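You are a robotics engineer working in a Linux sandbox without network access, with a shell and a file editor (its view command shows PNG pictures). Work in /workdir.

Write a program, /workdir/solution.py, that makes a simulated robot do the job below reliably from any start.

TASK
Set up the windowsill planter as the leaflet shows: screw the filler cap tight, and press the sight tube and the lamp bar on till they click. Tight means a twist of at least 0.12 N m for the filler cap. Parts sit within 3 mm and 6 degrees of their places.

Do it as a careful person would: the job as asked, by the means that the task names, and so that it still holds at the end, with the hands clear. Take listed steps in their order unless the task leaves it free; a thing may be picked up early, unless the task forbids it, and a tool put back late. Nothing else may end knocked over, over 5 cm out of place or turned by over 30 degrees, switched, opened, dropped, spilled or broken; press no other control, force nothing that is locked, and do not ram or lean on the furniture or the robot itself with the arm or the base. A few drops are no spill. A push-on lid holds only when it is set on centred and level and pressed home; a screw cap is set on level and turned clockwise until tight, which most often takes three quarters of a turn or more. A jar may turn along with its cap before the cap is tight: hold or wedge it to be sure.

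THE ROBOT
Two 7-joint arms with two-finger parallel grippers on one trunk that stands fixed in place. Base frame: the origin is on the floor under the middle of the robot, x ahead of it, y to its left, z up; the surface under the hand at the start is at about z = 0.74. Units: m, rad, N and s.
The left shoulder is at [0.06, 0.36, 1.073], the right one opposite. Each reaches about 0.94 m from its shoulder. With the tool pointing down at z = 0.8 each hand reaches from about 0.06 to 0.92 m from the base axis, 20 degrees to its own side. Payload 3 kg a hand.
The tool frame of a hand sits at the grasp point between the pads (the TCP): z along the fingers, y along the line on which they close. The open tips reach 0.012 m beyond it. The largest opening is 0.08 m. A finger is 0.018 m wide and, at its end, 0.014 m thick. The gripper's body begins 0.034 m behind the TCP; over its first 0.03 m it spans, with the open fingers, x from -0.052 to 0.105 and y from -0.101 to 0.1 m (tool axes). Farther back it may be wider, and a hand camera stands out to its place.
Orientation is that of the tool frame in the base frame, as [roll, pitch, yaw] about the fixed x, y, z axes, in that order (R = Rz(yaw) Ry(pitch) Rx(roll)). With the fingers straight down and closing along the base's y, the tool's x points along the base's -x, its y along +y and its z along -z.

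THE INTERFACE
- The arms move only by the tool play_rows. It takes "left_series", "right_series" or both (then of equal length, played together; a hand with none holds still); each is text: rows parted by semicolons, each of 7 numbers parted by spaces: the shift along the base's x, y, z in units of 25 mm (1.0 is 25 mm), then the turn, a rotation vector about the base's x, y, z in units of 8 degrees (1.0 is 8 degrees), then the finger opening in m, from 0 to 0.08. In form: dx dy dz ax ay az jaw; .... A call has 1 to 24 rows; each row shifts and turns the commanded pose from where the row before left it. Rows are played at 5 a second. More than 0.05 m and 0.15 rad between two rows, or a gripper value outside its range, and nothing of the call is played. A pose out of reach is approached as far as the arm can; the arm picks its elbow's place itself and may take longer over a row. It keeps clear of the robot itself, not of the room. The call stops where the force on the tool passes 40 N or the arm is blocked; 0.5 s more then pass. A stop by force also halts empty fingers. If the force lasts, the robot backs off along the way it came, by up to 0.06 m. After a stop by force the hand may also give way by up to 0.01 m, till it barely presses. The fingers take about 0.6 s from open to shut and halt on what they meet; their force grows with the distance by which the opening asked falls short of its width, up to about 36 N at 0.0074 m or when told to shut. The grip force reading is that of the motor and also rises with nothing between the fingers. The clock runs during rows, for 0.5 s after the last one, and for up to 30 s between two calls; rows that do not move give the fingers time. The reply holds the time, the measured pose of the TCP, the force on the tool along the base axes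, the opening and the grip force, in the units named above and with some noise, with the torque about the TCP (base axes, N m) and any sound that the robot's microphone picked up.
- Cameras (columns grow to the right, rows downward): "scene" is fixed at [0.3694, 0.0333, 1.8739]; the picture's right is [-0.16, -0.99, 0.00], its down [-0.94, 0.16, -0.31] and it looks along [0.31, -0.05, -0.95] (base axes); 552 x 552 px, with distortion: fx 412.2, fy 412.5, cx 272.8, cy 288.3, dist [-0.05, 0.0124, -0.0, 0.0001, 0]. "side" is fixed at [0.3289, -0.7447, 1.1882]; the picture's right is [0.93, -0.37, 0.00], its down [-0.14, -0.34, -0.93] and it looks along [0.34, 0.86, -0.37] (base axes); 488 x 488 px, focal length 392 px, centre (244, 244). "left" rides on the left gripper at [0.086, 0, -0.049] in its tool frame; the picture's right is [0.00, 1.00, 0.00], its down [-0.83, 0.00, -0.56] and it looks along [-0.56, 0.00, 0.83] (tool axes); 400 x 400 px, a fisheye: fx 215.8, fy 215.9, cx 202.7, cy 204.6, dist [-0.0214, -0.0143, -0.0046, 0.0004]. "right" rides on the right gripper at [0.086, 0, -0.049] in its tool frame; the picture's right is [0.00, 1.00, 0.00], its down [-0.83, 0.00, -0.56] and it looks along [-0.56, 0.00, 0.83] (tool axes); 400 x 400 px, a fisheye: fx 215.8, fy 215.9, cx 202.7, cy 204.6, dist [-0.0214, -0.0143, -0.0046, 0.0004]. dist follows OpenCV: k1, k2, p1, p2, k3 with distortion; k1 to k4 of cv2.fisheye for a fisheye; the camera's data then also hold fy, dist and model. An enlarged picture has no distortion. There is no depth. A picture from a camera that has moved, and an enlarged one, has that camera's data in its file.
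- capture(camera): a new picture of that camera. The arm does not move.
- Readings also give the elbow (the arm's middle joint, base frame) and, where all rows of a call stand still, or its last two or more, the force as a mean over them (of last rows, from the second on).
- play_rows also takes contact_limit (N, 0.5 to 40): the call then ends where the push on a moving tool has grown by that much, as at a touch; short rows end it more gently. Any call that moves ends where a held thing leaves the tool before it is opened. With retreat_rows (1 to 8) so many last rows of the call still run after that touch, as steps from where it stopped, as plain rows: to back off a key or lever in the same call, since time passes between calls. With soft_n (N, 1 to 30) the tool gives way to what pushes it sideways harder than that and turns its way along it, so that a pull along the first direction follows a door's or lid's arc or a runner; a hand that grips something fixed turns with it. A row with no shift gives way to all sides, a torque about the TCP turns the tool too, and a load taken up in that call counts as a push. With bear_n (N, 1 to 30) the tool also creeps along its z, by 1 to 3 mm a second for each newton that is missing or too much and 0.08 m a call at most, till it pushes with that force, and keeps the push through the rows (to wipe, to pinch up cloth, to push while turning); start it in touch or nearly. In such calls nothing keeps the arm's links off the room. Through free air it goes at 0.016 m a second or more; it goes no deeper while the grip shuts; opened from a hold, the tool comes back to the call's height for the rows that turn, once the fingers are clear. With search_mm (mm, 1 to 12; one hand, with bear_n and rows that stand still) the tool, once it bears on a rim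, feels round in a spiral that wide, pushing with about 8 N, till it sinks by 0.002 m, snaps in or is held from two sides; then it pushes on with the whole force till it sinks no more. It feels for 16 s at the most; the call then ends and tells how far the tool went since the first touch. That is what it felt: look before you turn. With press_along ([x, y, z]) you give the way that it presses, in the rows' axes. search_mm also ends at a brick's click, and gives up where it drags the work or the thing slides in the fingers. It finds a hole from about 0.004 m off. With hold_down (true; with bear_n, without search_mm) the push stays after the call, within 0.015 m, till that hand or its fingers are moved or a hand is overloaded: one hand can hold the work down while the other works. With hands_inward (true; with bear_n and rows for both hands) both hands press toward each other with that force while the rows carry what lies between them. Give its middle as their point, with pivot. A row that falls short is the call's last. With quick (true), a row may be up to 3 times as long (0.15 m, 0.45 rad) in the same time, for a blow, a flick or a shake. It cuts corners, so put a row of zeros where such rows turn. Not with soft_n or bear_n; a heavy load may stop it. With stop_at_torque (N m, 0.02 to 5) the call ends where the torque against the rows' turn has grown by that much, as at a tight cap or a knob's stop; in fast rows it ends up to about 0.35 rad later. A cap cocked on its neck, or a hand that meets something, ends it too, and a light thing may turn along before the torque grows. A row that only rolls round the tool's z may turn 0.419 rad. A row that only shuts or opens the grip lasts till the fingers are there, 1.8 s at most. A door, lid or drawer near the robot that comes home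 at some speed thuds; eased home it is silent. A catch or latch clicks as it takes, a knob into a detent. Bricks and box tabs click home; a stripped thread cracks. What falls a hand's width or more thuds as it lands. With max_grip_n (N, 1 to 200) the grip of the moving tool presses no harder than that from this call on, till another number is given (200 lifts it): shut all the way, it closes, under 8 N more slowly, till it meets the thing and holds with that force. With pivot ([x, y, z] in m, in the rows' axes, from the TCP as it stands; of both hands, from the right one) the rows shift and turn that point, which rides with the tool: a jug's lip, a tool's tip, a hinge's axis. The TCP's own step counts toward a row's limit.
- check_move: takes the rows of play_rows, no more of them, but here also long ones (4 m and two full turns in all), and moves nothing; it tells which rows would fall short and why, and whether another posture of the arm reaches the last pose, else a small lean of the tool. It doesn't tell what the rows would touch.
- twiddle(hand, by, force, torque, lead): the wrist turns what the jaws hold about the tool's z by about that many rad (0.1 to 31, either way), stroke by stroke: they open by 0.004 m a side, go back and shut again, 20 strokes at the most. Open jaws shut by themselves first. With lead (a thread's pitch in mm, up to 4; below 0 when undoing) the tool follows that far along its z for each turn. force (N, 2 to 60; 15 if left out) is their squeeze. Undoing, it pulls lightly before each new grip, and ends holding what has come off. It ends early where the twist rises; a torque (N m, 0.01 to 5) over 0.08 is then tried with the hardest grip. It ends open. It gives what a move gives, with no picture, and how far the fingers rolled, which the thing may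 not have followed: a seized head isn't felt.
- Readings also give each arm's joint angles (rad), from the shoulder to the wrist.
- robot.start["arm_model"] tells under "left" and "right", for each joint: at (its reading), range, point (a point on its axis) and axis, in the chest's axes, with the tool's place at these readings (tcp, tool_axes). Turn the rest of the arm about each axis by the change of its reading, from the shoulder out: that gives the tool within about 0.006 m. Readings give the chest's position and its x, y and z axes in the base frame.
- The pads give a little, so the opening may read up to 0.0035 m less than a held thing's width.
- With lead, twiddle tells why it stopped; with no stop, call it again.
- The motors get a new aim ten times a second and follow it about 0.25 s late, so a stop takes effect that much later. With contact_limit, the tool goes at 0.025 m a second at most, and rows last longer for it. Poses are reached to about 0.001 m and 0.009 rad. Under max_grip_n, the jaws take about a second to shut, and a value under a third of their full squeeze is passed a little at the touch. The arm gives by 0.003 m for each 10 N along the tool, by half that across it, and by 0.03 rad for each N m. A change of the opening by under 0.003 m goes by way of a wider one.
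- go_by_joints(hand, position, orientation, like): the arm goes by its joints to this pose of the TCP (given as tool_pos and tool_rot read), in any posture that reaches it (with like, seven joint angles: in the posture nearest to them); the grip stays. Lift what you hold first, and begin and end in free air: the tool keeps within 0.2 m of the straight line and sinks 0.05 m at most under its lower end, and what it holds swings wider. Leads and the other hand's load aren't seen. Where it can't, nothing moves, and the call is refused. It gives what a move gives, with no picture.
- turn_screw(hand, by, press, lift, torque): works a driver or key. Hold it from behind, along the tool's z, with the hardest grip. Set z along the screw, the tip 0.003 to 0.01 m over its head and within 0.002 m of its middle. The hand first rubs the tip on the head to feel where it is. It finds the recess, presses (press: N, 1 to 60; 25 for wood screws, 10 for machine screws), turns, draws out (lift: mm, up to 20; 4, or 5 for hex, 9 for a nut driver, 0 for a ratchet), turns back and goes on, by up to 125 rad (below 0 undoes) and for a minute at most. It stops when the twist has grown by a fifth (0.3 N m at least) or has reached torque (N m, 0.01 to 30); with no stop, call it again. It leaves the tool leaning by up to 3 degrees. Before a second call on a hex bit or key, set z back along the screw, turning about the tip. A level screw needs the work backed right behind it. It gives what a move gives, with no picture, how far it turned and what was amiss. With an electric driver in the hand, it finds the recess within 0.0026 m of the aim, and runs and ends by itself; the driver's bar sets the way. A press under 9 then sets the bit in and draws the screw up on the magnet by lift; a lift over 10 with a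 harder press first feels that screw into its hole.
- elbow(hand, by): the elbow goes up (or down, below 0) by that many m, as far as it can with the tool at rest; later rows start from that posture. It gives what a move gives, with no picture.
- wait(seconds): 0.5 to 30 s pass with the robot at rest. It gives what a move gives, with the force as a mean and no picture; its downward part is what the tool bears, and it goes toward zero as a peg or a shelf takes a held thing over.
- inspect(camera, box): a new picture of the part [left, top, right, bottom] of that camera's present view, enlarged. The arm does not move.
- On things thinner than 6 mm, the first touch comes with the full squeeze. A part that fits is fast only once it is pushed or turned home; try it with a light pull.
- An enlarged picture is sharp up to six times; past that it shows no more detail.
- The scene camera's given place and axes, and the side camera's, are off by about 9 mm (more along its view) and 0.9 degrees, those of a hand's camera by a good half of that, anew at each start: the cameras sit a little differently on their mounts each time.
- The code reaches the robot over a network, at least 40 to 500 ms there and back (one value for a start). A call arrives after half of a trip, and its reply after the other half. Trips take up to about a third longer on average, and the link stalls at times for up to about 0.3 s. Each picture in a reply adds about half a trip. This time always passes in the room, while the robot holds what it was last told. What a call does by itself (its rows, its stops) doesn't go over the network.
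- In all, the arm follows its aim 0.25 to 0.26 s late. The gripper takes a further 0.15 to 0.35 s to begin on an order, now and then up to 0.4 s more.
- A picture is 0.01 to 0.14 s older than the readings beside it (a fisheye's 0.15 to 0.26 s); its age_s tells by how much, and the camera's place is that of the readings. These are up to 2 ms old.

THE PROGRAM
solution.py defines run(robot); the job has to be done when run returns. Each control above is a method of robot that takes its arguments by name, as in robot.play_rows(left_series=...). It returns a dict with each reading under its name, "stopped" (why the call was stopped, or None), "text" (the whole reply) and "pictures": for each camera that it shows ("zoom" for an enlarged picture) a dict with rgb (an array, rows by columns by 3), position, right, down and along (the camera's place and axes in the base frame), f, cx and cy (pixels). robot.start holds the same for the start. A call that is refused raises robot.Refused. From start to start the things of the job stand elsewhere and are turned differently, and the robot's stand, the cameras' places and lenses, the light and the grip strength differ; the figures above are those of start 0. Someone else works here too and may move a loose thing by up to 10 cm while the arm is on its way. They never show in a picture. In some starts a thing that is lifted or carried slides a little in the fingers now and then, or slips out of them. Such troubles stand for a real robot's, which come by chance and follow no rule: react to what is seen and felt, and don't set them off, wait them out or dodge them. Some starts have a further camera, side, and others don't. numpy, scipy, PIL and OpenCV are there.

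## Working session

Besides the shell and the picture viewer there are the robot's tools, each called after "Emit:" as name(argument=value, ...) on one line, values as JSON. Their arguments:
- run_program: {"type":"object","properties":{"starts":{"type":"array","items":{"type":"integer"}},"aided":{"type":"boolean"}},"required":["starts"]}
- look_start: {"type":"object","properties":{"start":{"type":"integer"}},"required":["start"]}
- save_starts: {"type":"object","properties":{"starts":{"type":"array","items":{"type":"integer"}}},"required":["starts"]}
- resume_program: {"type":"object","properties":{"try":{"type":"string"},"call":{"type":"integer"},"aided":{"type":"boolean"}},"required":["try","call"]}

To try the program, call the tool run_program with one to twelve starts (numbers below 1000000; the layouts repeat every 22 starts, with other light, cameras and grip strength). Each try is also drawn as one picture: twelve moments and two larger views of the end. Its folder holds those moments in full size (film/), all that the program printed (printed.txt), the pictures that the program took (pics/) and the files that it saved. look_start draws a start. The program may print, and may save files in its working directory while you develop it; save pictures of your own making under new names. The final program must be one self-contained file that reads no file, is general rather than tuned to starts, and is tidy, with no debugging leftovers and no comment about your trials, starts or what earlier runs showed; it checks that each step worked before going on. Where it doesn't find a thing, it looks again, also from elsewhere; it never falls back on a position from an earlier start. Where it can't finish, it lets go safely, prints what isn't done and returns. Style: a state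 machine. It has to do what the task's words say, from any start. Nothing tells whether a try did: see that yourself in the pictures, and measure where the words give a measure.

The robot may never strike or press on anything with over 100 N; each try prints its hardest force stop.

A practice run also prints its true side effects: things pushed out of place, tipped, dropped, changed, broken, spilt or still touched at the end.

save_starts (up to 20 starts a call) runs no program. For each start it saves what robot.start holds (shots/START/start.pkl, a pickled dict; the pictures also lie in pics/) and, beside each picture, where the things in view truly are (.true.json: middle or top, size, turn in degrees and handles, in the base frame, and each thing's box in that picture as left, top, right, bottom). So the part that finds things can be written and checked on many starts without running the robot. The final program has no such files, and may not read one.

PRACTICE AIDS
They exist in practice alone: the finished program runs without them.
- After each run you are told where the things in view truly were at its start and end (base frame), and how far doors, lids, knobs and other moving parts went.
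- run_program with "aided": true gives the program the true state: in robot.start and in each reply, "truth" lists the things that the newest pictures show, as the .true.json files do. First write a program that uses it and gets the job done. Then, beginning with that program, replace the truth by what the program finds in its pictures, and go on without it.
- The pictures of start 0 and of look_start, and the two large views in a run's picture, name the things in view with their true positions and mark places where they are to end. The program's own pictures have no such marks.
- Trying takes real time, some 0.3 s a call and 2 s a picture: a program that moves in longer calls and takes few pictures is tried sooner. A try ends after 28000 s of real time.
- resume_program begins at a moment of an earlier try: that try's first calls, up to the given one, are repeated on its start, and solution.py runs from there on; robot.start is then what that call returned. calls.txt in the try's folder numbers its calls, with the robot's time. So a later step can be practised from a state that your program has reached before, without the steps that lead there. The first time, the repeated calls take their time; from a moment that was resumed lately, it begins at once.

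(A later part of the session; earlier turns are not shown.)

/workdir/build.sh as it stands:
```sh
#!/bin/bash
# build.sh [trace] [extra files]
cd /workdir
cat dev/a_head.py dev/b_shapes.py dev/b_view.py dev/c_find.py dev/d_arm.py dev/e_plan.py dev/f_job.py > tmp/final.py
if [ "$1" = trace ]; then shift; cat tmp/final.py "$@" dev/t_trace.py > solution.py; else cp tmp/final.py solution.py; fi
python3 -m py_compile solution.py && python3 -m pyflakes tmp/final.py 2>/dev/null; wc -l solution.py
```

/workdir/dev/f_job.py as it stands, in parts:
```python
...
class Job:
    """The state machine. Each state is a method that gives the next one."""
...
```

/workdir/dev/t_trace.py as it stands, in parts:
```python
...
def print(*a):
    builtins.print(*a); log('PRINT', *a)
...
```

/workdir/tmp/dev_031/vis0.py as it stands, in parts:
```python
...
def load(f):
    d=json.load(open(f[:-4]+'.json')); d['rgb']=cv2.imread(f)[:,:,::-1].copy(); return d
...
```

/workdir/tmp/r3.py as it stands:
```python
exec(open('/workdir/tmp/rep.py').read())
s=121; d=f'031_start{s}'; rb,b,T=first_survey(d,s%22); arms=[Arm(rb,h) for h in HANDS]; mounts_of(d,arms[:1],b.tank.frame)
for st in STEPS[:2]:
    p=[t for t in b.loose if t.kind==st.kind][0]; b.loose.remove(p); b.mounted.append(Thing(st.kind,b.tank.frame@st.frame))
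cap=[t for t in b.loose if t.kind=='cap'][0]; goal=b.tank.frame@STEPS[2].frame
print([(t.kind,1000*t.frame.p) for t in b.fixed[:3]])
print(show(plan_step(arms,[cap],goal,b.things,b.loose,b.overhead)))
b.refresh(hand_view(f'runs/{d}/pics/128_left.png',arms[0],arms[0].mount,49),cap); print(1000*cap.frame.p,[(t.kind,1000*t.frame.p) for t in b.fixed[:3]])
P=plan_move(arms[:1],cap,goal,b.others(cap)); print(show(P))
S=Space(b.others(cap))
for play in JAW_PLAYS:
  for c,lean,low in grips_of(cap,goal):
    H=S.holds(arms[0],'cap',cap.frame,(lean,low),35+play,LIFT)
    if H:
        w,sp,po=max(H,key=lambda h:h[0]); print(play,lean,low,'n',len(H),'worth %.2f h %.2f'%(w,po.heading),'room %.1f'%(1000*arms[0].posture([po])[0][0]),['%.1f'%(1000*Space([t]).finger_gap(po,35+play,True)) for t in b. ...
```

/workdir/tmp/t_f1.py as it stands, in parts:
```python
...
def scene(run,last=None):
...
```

```bash
cd /workdir; cat dev/d_arm.py; grep -n "tray" dev/c_find.py dev/b_view.py
```

```text
# ---------------------------------------------------------------- arms

CAMERA_AT = vec(0.086, 0, -0.049)
CAMERA_ALONG = vec(-0.562, 0, 0.827)
UPPER_ARM, FOREARM = np.hypot(0.316, 0.0825), np.hypot(0.384, 0.0825)
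WRIST_BACK, WRIST_ASIDE = 0.2075, 0.088


@dataclass
class Pose:
    """A tool frame with its heading counted through whole turns, as the wrist winds."""
    frame: Frame
    heading: float

    @staticmethod
    def of(frame, near):
        return Pose(frame, near + wrap(frame.yaw - near))

    @staticmethod
    def at(point, heading, lean=0.0):
        return Pose(Frame(np.array(point, float), tool_axes(heading, lean)), heading)

    @property
    def p(self):
        return self.frame.p

    def moved(self, shift):
        return Pose(self.frame.moved(shift), self.heading)

    def raised(self, height):
        return self.moved(height * UP)

    def level(self, z):
        return self.raised(z - self.p[2])

    def toward(self, goal, share):
        start, end = (about_z(-pose.heading) @ pose.frame.R for pose in (self, goal))
        heading = self.heading + share * (goal.heading - self.heading)
        axes = about_z(heading) @ turn(share * turn_of(end @ start.T)) @ start
        return Pose(Frame(self.p + share * (goal.p - self.p), axes), heading)

    def steps_to(self, goal, shift, angle):
        start, end = (about_z(-pose.heading) @ pose.frame.R for pose in (self, goal))
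        swing = np.hypot(goal.heading - self.heading, 1.4 * norm(turn_of(end @ start.T)))
        count = int(np.ceil(max(norm(goal.p - self.p) / shift, swing / angle, 1e-9)))
        return [self.toward(goal, (i + 1) / count) for i in range(count)]


def row_between(start, end, jaw):
    numbers = [*(end.p - start.p) / 0.025,
               *turn_of(end.frame.R @ start.frame.R.T) / np.radians(8), jaw]
    return " ".join(f"{number:.6f}" for number in numbers)


def read_frame(reply, hand):
    roll, pitch, yaw = reply[hand + "_tool_rot"]
    return Frame(vec(*reply[hand + "_tool_pos"]),
                 about_z(yaw) @ turn((0, pitch, 0)) @ turn((roll, 0, 0)))


class Arm:
    """One arm: keeps the commanded pose, plays paths and knows what it can reach."""

    def __init__(self, robot, name):
        self.robot, self.name = robot, name
        self.side = 1 if name == "left" else -1
        model = robot.start["arm_model"][name]
        self.shoulder = vec(*robot.start["chest position"]) + model["point"][0]
        self.limits = np.array(model["range"])
        self.reply, self.heard = robot.start, ""
        self.aim = self.pose
        self.jaw = min(self.width, 0.08)
        self.mount, self.wood, self.mishaps = np.zeros(6), None, []
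        self.lens = View(robot.start["pictures"][name])
        self.eye = self.aim.frame.inverse() @ self.lens.given
        self.home = Pose.at((0.29, 0.57 * self.side, 1.05), 0.3 * self.side)

    @property
    def pose(self):
        frame = read_frame(self.reply, self.name)
        return Pose.of(frame, self.bearing(frame.p) + self.side * self.reply[self.name + "_joint angles"][6])

    @property
    def width(self):
        return self.reply[self.name + "_grip_width"]

    @property
    def force(self):
        return vec(*self.reply[self.name + "_ft_force"])

    @property
    def moment(self):
        return vec(*self.reply[self.name + "_moment"])

    def bearing(self, point):
        return float(np.arctan2(*(point - self.shoulder)[1::-1]))

    def windings(self, frame):
        """The poses, whole turns of the wrist apart, that might give a tool frame."""
        neutral = self.bearing(frame.p) + self.side * self.limits[6].mean()
        first = Pose.of(frame, neutral)
        other = Pose(frame, first.heading - np.sign(first.heading - neutral) * 2 * np.pi)
        return [first] + [other] * int(abs(other.heading - neutral) < 3.5)

    def posture(self, poses):
        """Elbow-up posture for each pose: (room to the nearest limit, elbow, wrist).

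        The room is in metres of stretch; a radian of a joint counts as a tenth of a metre.
        """
        point = np.array([pose.p for pose in poses])
        axes = np.array([pose.frame.R for pose in poses])
        heading = np.array([pose.heading for pose in poses])
        along = axes[:, :, 2]
        flange = point - WRIST_BACK * along - self.shoulder
        aside = unit(np.cross(along, np.cross(UP, flange)))
        for _ in range(12):
            wrist = flange - WRIST_ASIDE * aside
            far = np.linalg.norm(wrist, axis=1)
            ahead = unit(wrist * (1, 1, 0))
            span = np.clip(far, 0.1, UPPER_ARM + FOREARM - 1e-4)
            rise = np.arcsin(wrist[:, 2] / far)
            upper = rise + np.arccos((UPPER_ARM**2 + span**2 - FOREARM**2) / (2 * UPPER_ARM * span))
            fore = rise - np.arccos((FOREARM**2 + span**2 - UPPER_ARM**2) / (2 * FOREARM * span)) - 0.212
            forearm = ahead * np.cos(fore)[:, None] + UP * np.sin(fore)[:, None]
            left = np.cross(UP, ahead)
            hinge = np.cross(forearm, along) + 1e-3 * left
            hinge = unit(hinge * np.sign(np.sum(hinge * left, 1))[:, None])
            wanted = unit(np.cross(along, hinge))
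            unsettled = np.linalg.norm(wanted - aside, axis=1)
            aside = unit(aside + wanted)
        roll = np.arccos(np.clip(np.sum(hinge * left, 1), -1, 1))
        bend = np.arctan2(np.sum(forearm * aside, 1), np.sum(forearm * along, 1))
        twist = np.arctan2(np.sum(axes[:, :, 1] * -aside, 1), np.sum(axes[:, :, 0] * -aside, 1))
        winding = heading - np.arctan2(ahead[:, 1], ahead[:, 0])
        twist = (winding + wrap(twist - winding)) * self.side
        angles = np.min([twist - self.limits[6, 0] - 0.15, self.limits[6, 1] - twist - 0.15,
                         self.limits[1, 1] - (np.pi / 2 - upper - 0.255) - 0.02, bend + 0.3,
                         1.3 - roll, 0.3 - 3 * unsettled], axis=0)
        other_hand = np.linalg.norm((point - self.home.p * (1, -1, 1))[:, :2], axis=1) - 0.27
        other_shoulder = np.linalg.norm((flange + self.shoulder * (0, 2, 0))[:, :2], axis=1) - 0.27
        room = np.min([UPPER_ARM + FOREARM - far, far - 0.21, 0.1 * angles, other_hand, other_shoulder], axis=0)
        elbow = UPPER_ARM * (ahead * np.cos(upper)[:, None] + UP * np.sin(upper)[:, None])
        return room, elbow + self.shoulder, wrist + self.shoulder

    def play(self, poses, **options):
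        """Plays a row for each pose. Gives False where the arm stopped or fell short."""
        for first in range(0, len(poses), 24):
            path = [self.aim] + poses[first:first + 24]
            rows = ";".join(row_between(a, b, self.jaw) for a, b in zip(path, path[1:]))
            self.reply = self.robot.play_rows(**{self.name + "_series": rows}, **options)
            self.heard += str(self.reply.get("heard", ""))
            self.aim = path[-1]
            if self.reply["stopped"] or "out of reach" in self.reply["text"]:
                self.aim = self.pose
                return False
        return True

    def go(self, *goals, speed=0.2, swing=0.7, rest=0, **options):
        """Straight through the goals at that speed, then so many rows at rest."""
        poses = [self.aim]
        for goal in goals:
            poses += poses[-1].steps_to(goal, speed / 5, swing / 5)
        return self.play(poses[1:] + poses[-1:] * rest, **options)

    def move(self, *goals, **options):
        """The same, on a way that has to be free."""
        if not self.go(*goals, **options):
            raise Trouble(self.reply["stopped"] or "a pose was out of reach")

    def settle(self, goal, point=np.zeros(3), tolerance=0.0015):
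        """Goes to a goal nearby and corrects the aim till a point that rides with the tool is in its place."""
        aim = goal
        for _ in range(3):
            self.move(aim, speed=0.025, swing=0.4, rest=1, contact_limit=8)
            here = self.pose.frame
            miss = (here.out(point) - goal.frame.out(point)) * (1, 1, 0.6)
            if norm(miss) < tolerance and norm(here.R - goal.frame.R) < 0.02:
                break
            aim = aim.toward(Pose.of(goal.frame @ here.inverse() @ aim.frame, goal.heading), 0.8)
        self.aim = goal

    def bear(self, force):
        """Creeps down or up till the tool presses on what is under it with about that force."""
        for _ in range(10):
            missing = force - self.force[2]
            if abs(missing) < 1.3 + 0.1 * force:
                break
            self.move(self.aim.raised(-np.clip(0.00045 * missing, -0.004, 0.003)), rest=1)

    def set_jaw(self, width):
        self.jaw = float(np.clip(width, 0, 0.08))
        self.play([self.aim])

    def screens(self, tool):
        """The hand itself, as what hides a part of its camera's picture."""
        return [(solid, tool @ BACKWARD) for solid in finger_blocks(round(1000 * self.width)) + HAND_BODY]

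    def imagine(self, pose):
        """The view that the hand camera would have from a pose."""
        view = copy.copy(self.lens)
        view.camera, view.screens = (pose.frame @ self.eye).nudged(self.mount), self.screens(pose.frame)
        return view

    def look(self, points=None):
        """The hand camera's whole picture, or an enlarged one of some points that lie close together."""
        box = None if points is None else self.imagine(self.pose).box(points, 14)
        if box and box[2] - box[0] < 250:
            picture = self.robot.inspect(camera=self.name, box=box)["pictures"]["zoom"]
        else:
            picture = self.robot.capture(camera=self.name)["pictures"][self.name]
        view = View({**picture, "position": self.pose.frame.out(self.eye.p)}, self.mount)
        view.screens = self.screens(self.pose.frame)
        return view
dev/c_find.py:147:    whole = {"tank": 2, "deck": 2, "bar": 2, "yellow tray": 1, "blue tray": 1}.get(kind, 0.01) * np.pi
dev/c_find.py:195:SCENERY = ("leaflet", "yellow tray", "blue tray")
dev/c_find.py:241:        found = list(options(kind, standing(kind), free if "tray" not in kind else lambda spot: True))
```

```bash
cd /workdir; python3 - <<'E'
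import json,glob
for f in sorted(glob.glob('shots/11/pics/*scene.true.json'))[:1]+sorted(glob.glob('shots/3/pics/*scene.true.json'))[:1]:
    T=json.load(open(f))
    T=T if isinstance(T,list) else T.get('things',T)
    for t in T:
        if 'tray' in t['name'] or 'cap' in t['name'] or 'leaflet' in t['name']: print(t)
E
sed -n 138,152p dev/c_find.py; export OMP_NUM_THREADS=1; timeout 300 python3 tmp/r3.py
```

```text
{'name': 'filler cap', 'centre': [0.905, 0.331, 0.748], 'size': [0.036, 0.036, 0.016], 'yaw': -179.0, 'tilt': 0, 'foot_top_z': [0.74, 0.756], 'box': [109, 252, 127, 270]}
{'name': 'filler cap', 'centre': [0.787, 0.19, 0.748], 'size': [0.036, 0.036, 0.016], 'yaw': -112.0, 'tilt': 0, 'foot_top_z': [0.74, 0.756], 'box': [320, 401, 336, 418]}
                                    for guess in guesses), key=lambda answer: answer[1])
                found.append((edges + best[row, column] - 1.2 * max(clutter[row, column] - 0.5, 0), frame))
        return sorted(found, key=lambda entry: -entry[0])


def standing(kind):
    """The ways in which a shape may stand on the table, at the base frame's origin."""
    if kind == "leaflet":
        return [Frame(TABLE * UP, about_z(yaw - np.pi / 2) @ turn((LEAFLET_SLOPE, 0, 0))) for yaw in (-0.1, 0, 0.1)]
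    whole = {"tank": 2, "deck": 2, "bar": 2, "yellow tray": 1, "blue tray": 1}.get(kind, 0.01) * np.pi
    return [upright(0, 0, TABLE + 0.002, yaw) for yaw in np.arange(0, whole, np.pi / 20)]


def resting(kind, axes, spot=np.zeros(3)):
    """The frame with these axes in which a part rests on the table with its middle over a spot."""
[('leaflet', array([892.24,  82.96, 740.  ])), ('yellow tray', array([719.42, 399.54, 742.  ])), ('blue tray', array([ 718.83, -231.08,  742.  ]))]
cap left worth 1.20 h 2.44 lean 0.70 z 0.7672 open 49 -> h 1.05 seat room 25.1
[904.67 330.91 740.  ] [('leaflet', array([894.11,  84.16, 740.  ])), ('yellow tray', array([720.76, 405.7 , 742.  ])), ('blue tray', array([ 718.83, -231.08,  742.  ]))]
cap left worth -0.42 h 2.09 lean 0.70 z 0.7652 open 49 -> h 1.05 seat room 2.0
14 0.7 -6 n 1 worth -0.66 h 2.09 room 2.0 ['14.4', '2.3']
```

```bash
cd /workdir; ls runs/031_start121 | head; grep -n -i "contact\|stopp" runs/031_start121/calls.txt | cut -c1-260 | head -8; cat runs/031_start121/printed.txt | cut -c1-400 | head -5
```

```text
calls.txt
film
film.png
pics
printed.txt
solution.py
Setback: stopped in row 8 (left hand): the force on the tool changed by as much as was asked; the commanded pose now lies on the row's line, as far along as the tool got
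Setback: there is no free way for the hand
Setback: there is no free way for the hand
Setback: there is no free way for the hand
Setback: there is no free way for the hand
```

```bash
cd /workdir; cat > tmp/w3.py <<'E'
WATCHDOG=900
Job.tighten=lambda self: None
E
./build.sh trace tmp/w3.py
```

```text
2119 solution.py
```

Emit:
run_program(starts=[121,33,77,99])

```text
start 121: the program ran to its end; ended at 351 s after 133 calls; force stops 0; side effects: none; picture: runs/032_start121/film.png
truly, at the start (base frame, m): planter tank middle [0.707, 0.085, 0.77], turned -90.0 degrees; level float middle [0.813, 0.202, 0.78], turned -78.0 degrees; planter deck middle [0.717, 0.463, 0.756], turned 0.0 degrees; net pot middle [0.442, 0.296, 0.761], turned 64.0 degrees; seedling middle [0.551, -0.065, 0.774], turned 144.0 degrees; seedling dome middle [0.814, -0.164, 0.776], turned 1.0 degrees; net pot middle [0.563, 0.22, 0.761], turned 25.0 degrees; seedling middle [0.85, 0.095, 0.774], turned -123.0 degrees; seedling dome middle [0.72, -0.189, 0.776], turned -40.0 degrees; net pot middle [0.765, 0.329, 0.765], turned 131.0 degrees; seedling middle [0.57, -0.313, 0.778], turned -88.0 degrees; seedling dome middle [0.824, -0.05, 0.772], turned 5.0 degrees; lamp post middle [0.837, -0.27, 0.845], turned -90.0 degrees; sight tube middle [0.571, 0.098, 0.765], turned -126.0 degrees; filler cap middle [0.905, 0.331, 0.748], turned -179.0 degrees; lamp bar middle [0.712, -0.296, 0.753], turned 0.0 degrees
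truly, at the end (base frame, m): planter tank middle [0.708, 0.085, 0.77], turned -90.0 degrees; level float middle [0.686, 0.209, 0.785], turned -158.0 degrees; planter deck middle [0.695, 0.085, 0.807], turned -89.0 degrees; net pot middle [0.442, 0.296, 0.761], turned 64.0 degrees; seedling middle [0.551, -0.065, 0.774], turned 144.0 degrees; seedling dome middle [0.814, -0.164, 0.776], turned 1.0 degrees; net pot middle [0.563, 0.22, 0.761], turned 25.0 degrees; seedling middle [0.85, 0.095, 0.774], turned -123.0 degrees; seedling dome middle [0.72, -0.189, 0.776], turned -40.0 degrees; net pot middle [0.765, 0.329, 0.765], turned 131.0 degrees; seedling middle [0.57, -0.313, 0.778], turned -88.0 degrees; seedling dome middle [0.824, -0.05, 0.772], turned 5.0 degrees; lamp post middle [0.837, -0.27, 0.845], turned -90.0 degrees; sight tube middle [0.571, 0.098, 0.765], turned -126.0 degrees; filler cap middle [0.688, -0.039, 0.821], turned 91.0 degrees; lamp bar middle [0.712, -0.296, 0.753], turned 0.0 degrees
Setback: the deck is not where it was
Not done: seat the tube, seat the pot, seat the pot, seat the pot, seat the seedling, seat the seedling, seat the seedling, seat the dome, seat the dome, seat the dome, seat the post, seat the bar, tighten the cap

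start 33: the program ran to its end; ended at 446 s after 149 calls; force stops 0; side effects: none; picture: runs/032_start33/film.png
truly, at the start (base frame, m): planter tank middle [0.707, 0.085, 0.77], turned -90.0 degrees; level float middle [0.813, 0.202, 0.78], turned -78.0 degrees; planter deck middle [0.717, 0.463, 0.756], turned 0.0 degrees; net pot middle [0.442, 0.296, 0.761], turned 64.0 degrees; seedling middle [0.551, -0.065, 0.774], turned 144.0 degrees; seedling dome middle [0.814, -0.164, 0.776], turned 1.0 degrees; net pot middle [0.563, 0.219, 0.761], turned 25.0 degrees; seedling middle [0.85, 0.095, 0.774], turned -123.0 degrees; seedling dome middle [0.72, -0.189, 0.776], turned -41.0 degrees; net pot middle [0.765, 0.329, 0.765], turned 131.0 degrees; seedling middle [0.57, -0.313, 0.778], turned -88.0 degrees; seedling dome middle [0.824, -0.05, 0.772], turned 5.0 degrees; lamp post middle [0.837, -0.27, 0.845], turned -90.0 degrees; sight tube middle [0.571, 0.097, 0.765], turned -126.0 degrees; filler cap middle [0.905, 0.331, 0.748], turned -179.0 degrees; lamp bar middle [0.712, -0.296, 0.753], turned 0.0 degrees
truly, at the end (base frame, m): planter tank middle [0.707, 0.085, 0.77], turned -90.0 degrees; level float middle [0.686, 0.21, 0.785], turned -157.0 degrees; planter deck middle [0.694, 0.086, 0.807], turned -90.0 degrees; net pot middle [0.442, 0.296, 0.761], turned 64.0 degrees; seedling middle [0.551, -0.065, 0.774], turned 144.0 degrees; seedling dome middle [0.814, -0.164, 0.776], turned 1.0 degrees; net pot middle [0.563, 0.219, 0.761], turned 25.0 degrees; seedling middle [0.85, 0.095, 0.774], turned -123.0 degrees; seedling dome middle [0.72, -0.189, 0.776], turned -41.0 degrees; net pot middle [0.765, 0.329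, 0.765], turned 131.0 degrees; seedling middle [0.57, -0.313, 0.778], turned -88.0 degrees; seedling dome middle [0.824, -0.05, 0.772], turned 5.0 degrees; lamp post middle [0.837, -0.27, 0.845], turned -90.0 degrees; sight tube middle [0.571, 0.097, 0.765], turned -126.0 degrees; filler cap middle [0.905, 0.331, 0.748], turned -179.0 degrees; lamp bar middle [0.712, -0.296, 0.753], turned 0.0 degrees
Setback: no hand can get at the cap
Setback: there is less room round the cap than there seemed to be
Setback: no hand can get at the cap
Setback: there is less room round the cap than there seemed to be
Setback: no hand can get at the cap
Setback: there is less room round the cap than there seemed to be
Setback: there is less room round the cap than there seemed to be
Setback: no hand can get at the cap
Not done: seat the cap, seat the tube, seat the pot, seat the pot, seat the pot, seat the seedling, seat the seedling, seat the seedling, seat the dome, seat the dome, seat the dome, seat the post, seat the bar, tighten the cap

start 77: the program ran to its end; ended at 253 s after 114 calls; force stops 0; side effects: none; picture: runs/032_start77/film.png
truly, at the start (base frame, m): planter tank middle [0.707, 0.085, 0.77], turned -90.0 degrees; level float middle [0.813, 0.202, 0.78], turned -78.0 degrees; planter deck middle [0.717, 0.463, 0.756], turned 0.0 degrees; net pot middle [0.442, 0.296, 0.761], turned 64.0 degrees; seedling middle [0.551, -0.065, 0.774], turned 144.0 degrees; seedling dome middle [0.814, -0.164, 0.776], turned 1.0 degrees; net pot middle [0.563, 0.22, 0.761], turned 25.0 degrees; seedling middle [0.85, 0.095, 0.774], turned -123.0 degrees; seedling dome middle [0.72, -0.189, 0.776], turned -40.0 degrees; net pot middle [0.765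, 0.329, 0.765], turned 131.0 degrees; seedling middle [0.57, -0.313, 0.778], turned -88.0 degrees; seedling dome middle [0.824, -0.05, 0.772], turned 5.0 degrees; lamp post middle [0.837, -0.27, 0.845], turned -90.0 degrees; sight tube middle [0.571, 0.098, 0.765], turned -126.0 degrees; filler cap middle [0.905, 0.331, 0.748], turned -179.0 degrees; lamp bar middle [0.712, -0.296, 0.753], turned 0.0 degrees
truly, at the end (base frame, m): planter tank middle [0.708, 0.085, 0.77], turned -89.0 degrees; level float middle [0.686, 0.209, 0.785], turned -157.0 degrees; planter deck middle [0.695, 0.085, 0.807], turned -89.0 degrees; net pot middle [0.442, 0.296, 0.761], turned 64.0 degrees; seedling middle [0.551, -0.065, 0.774], turned 144.0 degrees; seedling dome middle [0.814, -0.164, 0.776], turned 1.0 degrees; net pot middle [0.563, 0.22, 0.761], turned 25.0 degrees; seedling middle [0.85, 0.095, 0.774], turned -123.0 degrees; seedling dome middle [0.72, -0.189, 0.776], turned -40.0 degrees; net pot middle [0.765, 0.329, 0.765], turned 131.0 degrees; seedling middle [0.57, -0.313, 0.778], turned -88.0 degrees; seedling dome middle [0.824, -0.05, 0.772], turned 5.0 degrees; lamp post middle [0.837, -0.27, 0.845], turned -90.0 degrees; sight tube middle [0.571, 0.098, 0.765], turned -126.0 degrees; filler cap middle [0.689, -0.039, 0.821], turned 93.0 degrees; lamp bar middle [0.712, -0.296, 0.753], turned 0.0 degrees
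Not done: seat the tube, seat the pot, seat the pot, seat the pot, seat the seedling, seat the seedling, seat the seedling, seat the dome, seat the dome, seat the dome, seat the post, seat the bar, tighten the cap

start 99: the program ran to its end; ended at 428 s after 161 calls; force stops 0; side effects: none; picture: runs/032_start99/film.png
truly, at the start (base frame, m): planter tank middle [0.707, 0.085, 0.77], turned -90.0 degrees; level float middle [0.813, 0.202, 0.78], turned -78.0 degrees; planter deck middle [0.717, 0.463, 0.756], turned 0.0 degrees; net pot middle [0.442, 0.296, 0.761], turned 64.0 degrees; seedling middle [0.551, -0.065, 0.774], turned 144.0 degrees; seedling dome middle [0.814, -0.164, 0.776], turned 1.0 degrees; net pot middle [0.563, 0.22, 0.761], turned 25.0 degrees; seedling middle [0.85, 0.095, 0.774], turned -123.0 degrees; seedling dome middle [0.72, -0.189, 0.776], turned -40.0 degrees; net pot middle [0.765, 0.329, 0.765], turned 131.0 degrees; seedling middle [0.57, -0.313, 0.778], turned -88.0 degrees; seedling dome middle [0.824, -0.05, 0.772], turned 5.0 degrees; lamp post middle [0.837, -0.27, 0.845], turned -90.0 degrees; sight tube middle [0.571, 0.098, 0.765], turned -126.0 degrees; filler cap middle [0.905, 0.331, 0.748], turned -179.0 degrees; lamp bar middle [0.712, -0.296, 0.753], turned 0.0 degrees
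truly, at the end (base frame, m): planter tank middle [0.707, 0.085, 0.77], turned -90.0 degrees; level float middle [0.687, 0.21, 0.785], turned -158.0 degrees; planter deck middle [0.695, 0.084, 0.807], turned -90.0 degrees; net pot middle [0.442, 0.296, 0.761], turned 64.0 degrees; seedling middle [0.551, -0.065, 0.774], turned 144.0 degrees; seedling dome middle [0.814, -0.164, 0.776], turned 1.0 degrees; net pot middle [0.563, 0.22, 0.761], turned 25.0 degrees; seedling middle [0.85, 0.095, 0.774], turned -123.0 degrees; seedling dome middle [0.72, -0.189, 0.776], turned -40.0 degrees; net pot middle [0.661, 0.6, 0.761], turned 159.0 degrees; seedling middle [0.57, -0.313, 0.778], turned -88.0 degrees; seedling dome middle [0.824, -0.05, 0.772], turned 5.0 degrees; lamp post middle [0.837, -0.27, 0.845], turned -90.0 degrees; sight tube middle [0.571, 0.098, 0.765], turned -126.0 degrees; filler cap middle [0.687, -0.04, 0.821], turned 135.0 degrees; lamp bar middle [0.712, -0.296, 0.753], turned 0.0 degrees
Setback: there is less room round the cap than there seemed to be
Setback: no hand can get at the cap
Setback: no hand can get at the cap
Not done: seat the tube, seat the pot, seat the pot, seat the pot, seat the seedling, seat the seedling, seat the seedling, seat the dome, seat the dome, seat the dome, seat the post, seat the bar, tighten the cap
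```

```bash
cd /workdir; for s in 121 33 99; do echo == $s; awk '/choose.*cap/{f=1} f' runs/032_start$s/log.txt | grep -v "found\|mount" | cut -c1-170 | head -42; done
```

```text
== 121
choose t=282 #107 cpu 59 cap
  plan cap left worth 1.02 at 0.902,0.326 h 2.44 lean 0.70 -> h 1.05 open 49 
   fit refresh      pot      #[110] sup 0.99 n[136] moved [-1.7  0.7  3.1] 
   fit c_refresh    cap      #[110] sup 0.83 n[71] moved [ 2.5  5.6 -2.9] 
  plan cap left worth -0.70 at 0.904,0.331 h 2.62 lean 0.70 -> h 1.05 open 42 
pick t=305 #110 cpu 73 cap
   fit c_pick       cap      #[112] sup 1.00 n[266] moved [ 0.5 -0.5  0.3] 
   fit pick         cap      #[112, 110] sup 0.96 n[266, 71] moved [-0.1  0.3 -0.9] 
  width 34.5
align t=323 #119 cpu 73 cap
   fit see_held     cap      #[124] sup 0.97 n[193] moved [ 0.1 -0.1  0.6] 
   held moved [ 0.4 -0.2 -0.4] turn 0.7 w 34.5 
     #127 the force on the tool changed by as much as was asked; the commanded p   F [0.1 0.4 0.1] z0.8372
  sink short 0.6 try 0 off [0.6 0.1] F [0.1 0.4 0.1]
   fit see_seated   cap      #[130] sup 1.00 n[267] moved [0.3 0.1 0.8] 
choose t=343 #130 cpu 74 tube
  plan cap left worth -0.70 at 0.905,0.331 h 2.62 lean 0.70 -> h 1.05 open 42 
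tighten t=343 #130 cpu 74 tube
finish t=343 #130 cpu 74 tube
PRINT Not done: seat the tube, seat the pot, seat the pot, seat the pot, seat the seedling, seat the seedling, seat the seedling, seat the dome, seat the dome, seat the d
END t=350 calls 133 cpu 74
== 33
choose t=203 #91 cpu 38 cap
look_closer t=203 #91 cpu 46 cap
   fit refresh      pot      #[93] sup 1.00 n[146] moved [-1.7  1.6  3.4] 
   fit c_refresh    cap      #[93] sup 0.69 n[67] moved [ 2.6 -1.1 -2.2] 
choose t=216 #93 cpu 46 cap
  EXC Trouble('no hand can get at the cap') ['choose:1716']
PRINT Setback: no hand can get at the cap
recover t=216 #93 cpu 55 cap
survey t=227 #94 cpu 55 cap
   fit fit_to_wood  tank     #[102] sup 0.47 n[260] moved [-9.7 -3.6 13.5] 
   fit fit_to_wood  tank     #[102] sup 0.86 n[260] moved [2.6 0.2 0.7] 
   fit fit_to_wood  tank     #[102] sup 0.82 n[260] moved [ 1.6 -3.1  0.3] 
calibrate t=231 #102 cpu 65 cap
scout t=231 #102 cpu 65 cap
   fit refresh      bar      #[104] sup 1.00 n[250] moved [-0.2  1.6  1.5] 
   fit refresh      dome     #[104] sup 0.85 n[111] moved [-0.2  0.8  0.8] 
   fit refresh      dome     #[104] sup 0.88 n[113] moved [ 0.2  1.3 -1.6] 
   fit c_refresh    post     #[104] sup 0.94 n[174] moved [0.2 2.6 0.5] 
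choose t=248 #104 cpu 66 cap
  plan cap left worth 1.21 at 0.906,0.333 h 2.44 lean 0.70 -> h 1.06 open 49 
   fit refresh      pot      #[108] sup 1.00 n[145] moved [-0.  -1.3  1.8] 
   fit c_refresh    cap      #[108] sup 0.72 n[65] moved [ 3.9 -2.3 -5.8] 
PRINT Setback: there is less room round the cap than there seemed to be
  plan cap left worth 1.21 at 0.906,0.331 h 2.44 lean 0.70 -> h 1.06 open 49 
choose t=272 #108 cpu 79 cap
look_closer t=272 #108 cpu 86 cap
   fit refresh      pot      #[110] sup 1.00 n[146] moved [0.  0.1 0. ] 
   fit c_refresh    cap      #[110] sup 0.74 n[66] moved [ 2.5  0.1 -2.6] 
choose t=282 #110 cpu 86 cap
  EXC Trouble('no hand can get at the cap') ['choose:1716']
PRINT Setback: no hand can get at the cap
recover t=282 #110 cpu 95 cap
survey t=293 #111 cpu 95 cap
   fit fit_to_wood  tank     #[119] sup 0.46 n[260] moved [-9.2 -3.  12.4] 
   fit fit_to_wood  tank     #[119] sup 0.88 n[260] moved [2.6 0.1 0.9] 
   fit fit_to_wood  tank     #[119] sup 0.80 n[260] moved [ 1.6 -3.1  0.3] 
calibrate t=298 #119 cpu 105 cap
scout t=298 #119 cpu 105 cap
   fit refresh      bar      #[121] sup 1.00 n[250] moved [-0.2  1.4  1. ] 
   fit refresh      dome     #[121] sup 0.90 n[110] moved [-0.1  0.8  0.1] 
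   fit refresh      dome     #[121] sup 0.87 n[113] moved [ 0.5  1.  -1.3] 
   fit c_refresh    post     #[121] sup 0.94 n[173] moved [-0.6  2.4  0.3] 
== 99
choose t=204 #87 cpu 38 cap
  plan cap left worth -0.52 at 0.905,0.332 h 2.09 lean 0.70 -> h 1.05 open 49 
   fit refresh      pot      #[90] sup 1.00 n[109] moved [-1.9  1.3  3.6] 
   fit c_refresh    cap      #[90] sup 1.00 n[84] moved [ 0.1 -0.8 -1.8] 
PRINT Setback: there is less room round the cap than there seemed to be
  plan cap left worth -0.52 at 0.905,0.331 h 2.09 lean 0.70 -> h 1.05 open 49 
choose t=223 #90 cpu 49 cap
look_closer t=223 #90 cpu 56 cap
   fit refresh      pot      #[92] sup 0.09 n[131] moved [ 8.2 -1.9  0.1] 
   fit c_refresh    cap      #[92] sup 0.78 n[64] moved [ 4.   0.1 -3.3] 
choose t=237 #92 cpu 57 cap
  EXC Trouble('no hand can get at the cap') ['choose:1716']
PRINT Setback: no hand can get at the cap
recover t=237 #92 cpu 66 cap
survey t=248 #93 cpu 66 cap
   fit fit_to_wood  tank     #[101] sup 0.57 n[260] moved [-0.5 -2.5 -4.2] 
   fit fit_to_wood  tank     #[101] sup 0.75 n[260] moved [ 7.3 -1.8 16.3] 
   fit fit_to_wood  tank     #[101] sup 0.69 n[260] moved [-2.7 -4.9 -8.4] 
calibrate t=253 #101 cpu 75 cap
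scout t=253 #101 cpu 75 cap
   fit refresh      bar      #[103] sup 1.00 n[232] moved [-4.3 -0.7  1.6] 
   fit refresh      dome     #[103] sup 0.85 n[115] moved [-4.3 -1.  -0.2] 
   fit refresh      dome     #[103] sup 0.86 n[118] moved [-4.2  0.2 -1.3] 
   fit c_refresh    post     #[103] sup 0.94 n[186] moved [-2.9  0.7 -0.6] 
   examined pot #106 kept [827.  396.6 764.8] sup 1.00 
choose t=280 #106 cpu 79 cap
  plan pot left worth 3.19 at 0.827,0.397 h 0.00 lean -0.00 -> h 0.35 open 60 ASIDE 0.66,0.60
   fit refresh      cap      #[108] sup 0.75 n[61] moved [ 2.2 -4.  -3.4] 
   fit c_refresh    pot      #[108] sup 1.00 n[116] moved [0.3 0.1 0.1] 
  plan pot left worth 3.19 at 0.827,0.397 h -0.00 lean -0.00 -> h 0.35 open 60 ASIDE 0.66,0.60
pick t=292 #108 cpu 86 cap
   fit c_pick       pot      #[110] sup 0.99 n[147] moved [-0.5  0.2  0.8] 
   fit pick         pot      #[110, 108] sup 0.99 n[147, 116] moved [ 0.2 -0.1 -0.2] 
  width 45.8
set_aside t=305 #116 cpu 86 cap
   fit see_held     pot      #[118] sup 1.00 n[122] moved [ 0.3  0.  -0.2] 
   held moved [-0.2 -0.1  0.2] turn 0.1 w 45.8 
     #121 the force on the tool changed by as much as was asked; the commanded p   F [-0.1 -0.5  0.5] z0.7874
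  sink short 0.3 try 0 off [-0.  -0.1] F [-0.1 -0.5  0.5]
choose t=319 #123 cpu 86 cap
look_closer t=319 #123 cpu 93 cap
   fit c_refresh    cap      #[125] sup 0.71 n[65] moved [ 3.9  0.2 -3.2] 
```

```bash
cd /workdir; ls runs/032_start121/pics | tail -12; python3 - <<'E'
from PIL import Image
import glob
fs=sorted(glob.glob('runs/032_start121/pics/11[02]_*.png'))+sorted(glob.glob('runs/032_start33/pics/093_*.png'))+sorted(glob.glob('runs/032_start99/pics/090_*.png'))
ims=[Image.open(f).convert('RGB').resize((600,600)) for f in fs]
W=Image.new('RGB',(1200,1200))
for i,im in enumerate(ims): W.paste(im,(600*(i%2),600*(i//2)))
W.save('tmp/v.png'); print(fs)
E
```

```text
137_left.json
137_left.png
139_zoom.json
139_zoom.png
150_left.json
150_left.png
152_zoom.json
152_zoom.png
159_zoom.json
159_zoom.png
162_scene.json
162_scene.png
['runs/032_start121/pics/110_left.png']
```

View /workdir/tmp/v.png

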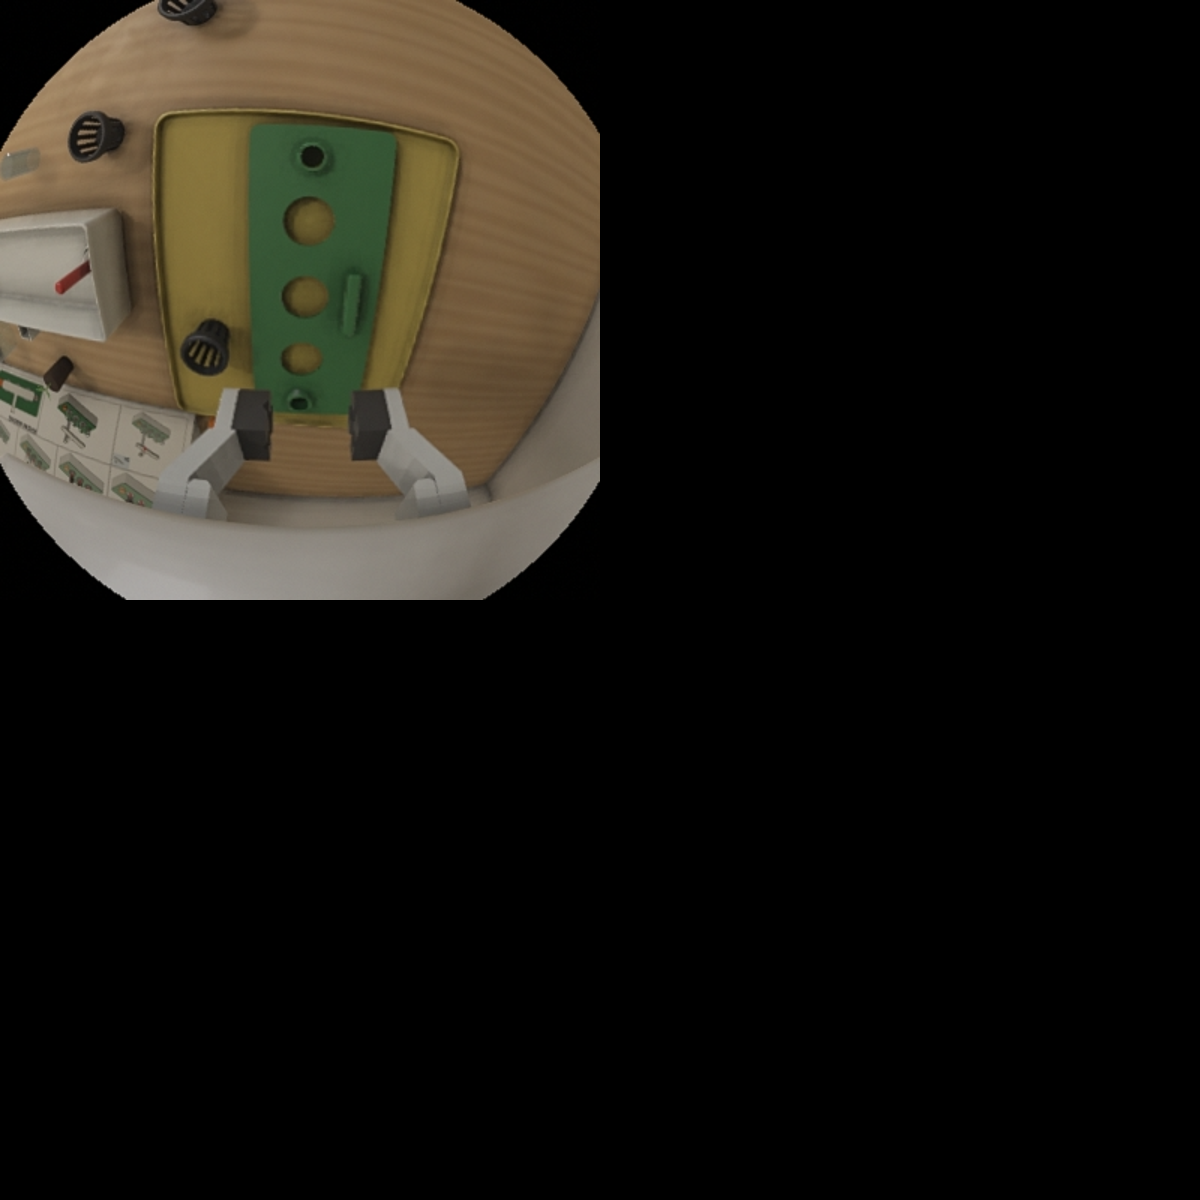

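```bash
cd /workdir; python3 - <<'E'
from PIL import Image
import glob
fs=['runs/032_start121/pics/137_left.png','runs/032_start121/pics/139_zoom.png']
ims=[Image.open(f).convert('RGB').resize((640,640)) for f in fs]
W=Image.new('RGB',(1280,640))
for i,im in enumerate(ims): W.paste(im,(640*i,0))
W.save('tmp/v.png')
E
grep -n "deck" runs/032_start121/log.txt | cut -c1-200 | head -20
```

```text
5:  found leaf(0.89,0.08) yell(0.72,0.40) blue(0.72,-0.23) wall(1.08,0.00) wall(0.60,0.81) deck(0.72,0.45) bar(0.71,-0.30) pot(0.45,0.29) pot(0.56,0.21) pot(0.76,0.32) floa(0.81,0.20) cap(0.90,0.32) d
37:choose t=184 #69 cpu 34 deck
38:  plan deck left worth 3.14 at 0.717,0.455 h 0.00 lean -0.00 -> h -1.57 open 26 
40:   fit c_refresh    deck     #[71] sup 0.94 n[154] moved [-0.2  8.   1.4] 
41:  plan deck left worth 3.14 at 0.717,0.463 h 0.00 lean -0.00 -> h -1.57 open 26 
42:pick t=190 #71 cpu 35 deck
43:   fit c_pick       deck     #[73] sup 0.31 n[108] moved [5.4 4.6 0.9] 
44:  EXC Trouble('the deck is not where it was') ['pick:1742', 'confirm:1452']
45:PRINT Setback: the deck is not where it was
46:recover t=194 #73 cpu 35 deck
47:survey t=196 #74 cpu 35 deck
51:  found leaf(0.89,0.08) yell(0.72,0.40) blue(0.72,-0.23) wall(1.08,0.00) wall(0.60,0.82) deck?0(0.71,0.42) bar(0.71,-0.29) pot(0.45,0.29) pot(0.57,0.22) pot(0.76,0.32) cap(0.90,0.33) dome(0.82,-0.0
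52:calibrate t=201 #82 cpu 46 deck
54:scout t=201 #82 cpu 46 deck
59:   examined deck #87 kept [709.4 425.2 755.5] sup 0.94 
60:choose t=232 #87 cpu 55 deck
61:  plan deck left worth 3.15 at 0.709,0.425 h 0.05 lean 0.00 -> h -1.57 open 26 
63:   fit c_refresh    deck     #[89] sup 0.94 n[151] moved [-0.3 -0.2  0.4] 
64:  plan deck left worth 3.15 at 0.709,0.425 h 0.05 lean 0.00 -> h -1.57 open 26 
65:pick t=242 #89 cpu 55 deck
```

View /workdir/tmp/v.png

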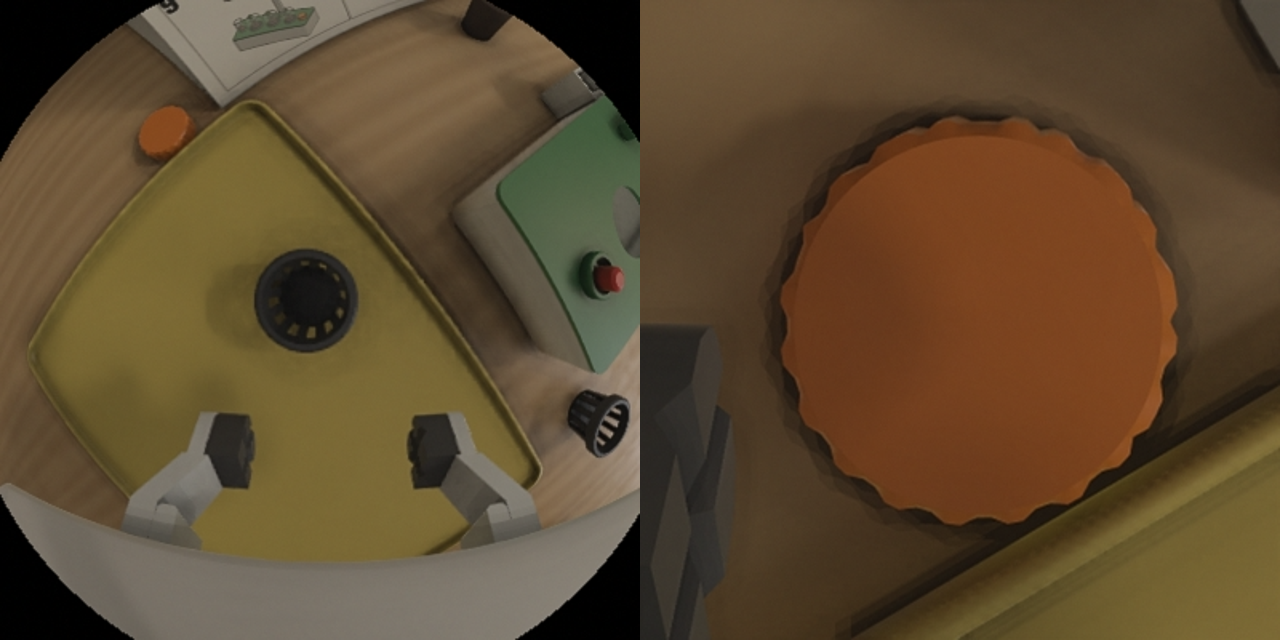

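```bash
cd /workdir; for s in 121 77 99; do echo == $s; grep "plan cap" runs/032_start$s/log.txt | tail -2 | head -1; n=$(grep "^pick.*cap" runs/032_start$s/log.txt | tail -1 | sed 's/.*#\([0-9]*\).*/\1/'); awk -v n=$n '$1>n+2 && $1<n+11' runs/032_start$s/calls.log | cut -c1-210 | sed 's/real [0-9.]* //'; done; sed -n 1,140p dev/c_find.py | grep -n "def fit_to_wood" -A22
```

```text
== 121
  plan cap left worth -0.70 at 0.904,0.331 h 2.62 lean 0.70 -> h 1.05 open 42 
113 312.6 go<move<settle<_settled l rows 2 [899.  328.  810.9] h 2.62 F [-1.  -0.2  0.4] M [0.0, 0.03, 0.0] w 41.5  
114 313.9 go<move<settle<_settled l rows 2 [901.2 332.7 808. ] h 2.62 F [-0.1  0.4 -0.1] M [0.04, -0.03, 0.02] w 41.5  
115 316.6 go<move<pick<state l rows 9 [902.7 334.7 767.1] h 2.62 F [-0.1  0.4  0.1] M [0.01, -0.03, 0.01] w 41.5  
116 318.0 go<move<settle<_settled l rows 2 [902.9 334.8 764.2] h 2.62 F [-0.3 -0.6  0.9] M [0.01, 0.0, -0.01] w 41.5  
117 319.3 go<move<settle<_settled l rows 2 [902.3 333.2 764.7] h 2.62 F [1.  0.1 0.6] M [-0.01, -0.02, 0.0] w 41.5  
118 321.3 set_jaw<pick<state<run l rows 1 [902.2 333.3 764.5] h 2.62 F [-0.9 -0.1  0.3] M [-0.03, 0.06, 0.04] w 34.5  
119 323.2 go<move<pick<state l rows 5 [901.4 334.1 812.9] h 2.62 F [ 1.1 -1.2 -0.5] M [-0.01, -0.03, 0.05] w 34.5  
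120 329.0 go<move<travel<align l rows 24 [689.  -35.8 895. ] h 1.05 F [ 0.9  0.4 -0.4] M [-0.01, 0.0, 0.04] w 34.5  
== 77
  plan cap left worth -0.67 at 0.905,0.331 h 2.62 lean 0.70 -> h 1.05 open 42 
94 221.1 go<move<settle<_settled l rows 2 [900.9 331.1 808.6] h 2.62 F [-0.1 -0.3 -0.1] M [-0.02, 0.01, -0.01] w 41.5  
95 222.0 go<move<settle<_settled l rows 2 [901.8 332.3 808.8] h 2.62 F [ 0.1 -0.1  0.6] M [-0.02, 0.0, 0.0] w 41.5  
96 224.4 go<move<pick<state l rows 9 [901.7 331.9 770.5] h 2.62 F [ 0.3  0.2 -0.1] M [-0.03, 0.04, -0.01] w 41.5  
97 225.4 go<move<settle<_settled l rows 2 [901.8 331.9 766.6] h 2.62 F [ 0.5  0.5 -0.4] M [0.03, 0.01, 0.0] w 41.5  
98 226.6 set_jaw<pick<state<run l rows 1 [901.8 332.  766.7] h 2.62 F [ 0.5  0.1 -0.8] M [0.03, 0.0, 0.0] w 34.0  
99 228.1 go<move<pick<state l rows 5 [901.2 333.  813.5] h 2.62 F [0.  0.7 0.4] M [-0.04, -0.01, -0.02] w 34.0  
100 233.6 go<move<travel<align l rows 24 [687.9 -36.  897.6] h 1.06 F [-0.7 -0.4  0.5] M [0.04, -0.01, -0.01] w 34.0  
101 234.4 go<move<travel<align l rows 1 [688.1 -35.7 897.7] h 1.06 F [-0.5  0.4  0.2] M [0.01, 0.01, 0.03] w 34.0  
== 99
  plan cap left worth -0.48 at 0.905,0.331 h 2.09 lean 0.70 -> h 1.06 open 49 
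143 394.6 pick<state<run<run inspect
144 396.2 go<move<settle<_settled l rows 2 [903.6 333.5 809.3] h 2.10 F [-0.2  0.9 -0.3] M [0.0, 0.03, 0.01] w 48.8  
145 398.7 go<move<pick<state l rows 9 [902.9 333.6 769.8] h 2.10 F [ 0.1  0.3 -0.9] M [0.0, -0.01, 0.0] w 48.8  
146 399.8 go<move<settle<_settled l rows 2 [903.  334.1 766.8] h 2.10 F [-0.8  1.2  3.4] M [-0.02, 0.09, -0.01] w 48.8  
147 401.0 set_jaw<pick<state<run l rows 1 [903.2 334.4 767. ] h 2.10 F [0.2 1.2 3.2] M [-0.03, 0.03, 0.0] w 33.5  
148 402.7 go<move<pick<state l rows 5 [903.6 334.  813.3] h 2.10 F [ 0.2 -0.1  0.1] M [0.01, -0.03, -0.01] w 33.5  
149 408.3 go<move<travel<align l rows 24 [690.1 -37.9 897.1] h 1.07 F [ 0.2  0.5 -0.6] M [0.0, -0.03, -0.03] w 33.5  
150 409.1 go<move<travel<align l rows 1 [690.1 -37.9 897.2] h 1.07 F [ 0.  -1.  -0.1] M [-0.01, 0.0, 0.01] w 33.5  
75:    def fit_to_wood(self, solids, frame):
76-        """Fits a large shape to the border of the bare wood, at the distance that its size in the picture tells."""
77-        nearer = [*0.02 * frame.into(self.camera.p), 0, 0, 0]
78-        ways = np.vstack([freedoms(frame, x=0.015, y=0.015, yaw=0.025), nearer])
79-        return locate([self.redrawn(np.dstack([40 + 100 * self.share("wood")] * 3))], solids, frame, ways, ways)[0]
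80-
81-    def change_since(self, earlier):
82-        """A test of whether the table looks different round a spot."""
83-        ratio = np.log((self.smooth + 30) / (sample(earlier.smooth, earlier.project(self.ground)) + 30))
84-        spotty = np.linalg.norm(cv2.blur(ratio, (9, 9)) - cv2.blur(ratio, (61, 61)), axis=2)
85-        nearby = cv2.dilate(spotty, np.ones((21, 21)))
86-        return lambda spot: sample(nearby, self.project(vec(*spot[:2], TABLE + 0.01))[None, None]).item() > 0.06
87-
88-    def layer(self, colour, z, coarse):
89-        """A colour class as it would lie at height z, on every coarse-th point of the ground."""
90-        share = cv2.blur(self.share(colour), (coarse | 1, coarse | 1))
91-        return sample(share, self.project(self.ground[::coarse, ::coarse] + (z - TABLE) * UP))
92-
93-    def response(self, solids, rest, coarse):
94-        """For each ground point, how well the colours say that the shape rests there like that."""
95-        grain = self.grain * coarse
96-        reach = max(np.abs(rest.out(solid.points)[:, :2]).max() for solid in solids)
97-        band = int(round((0.007 + 0.06 * reach) / grain))
```

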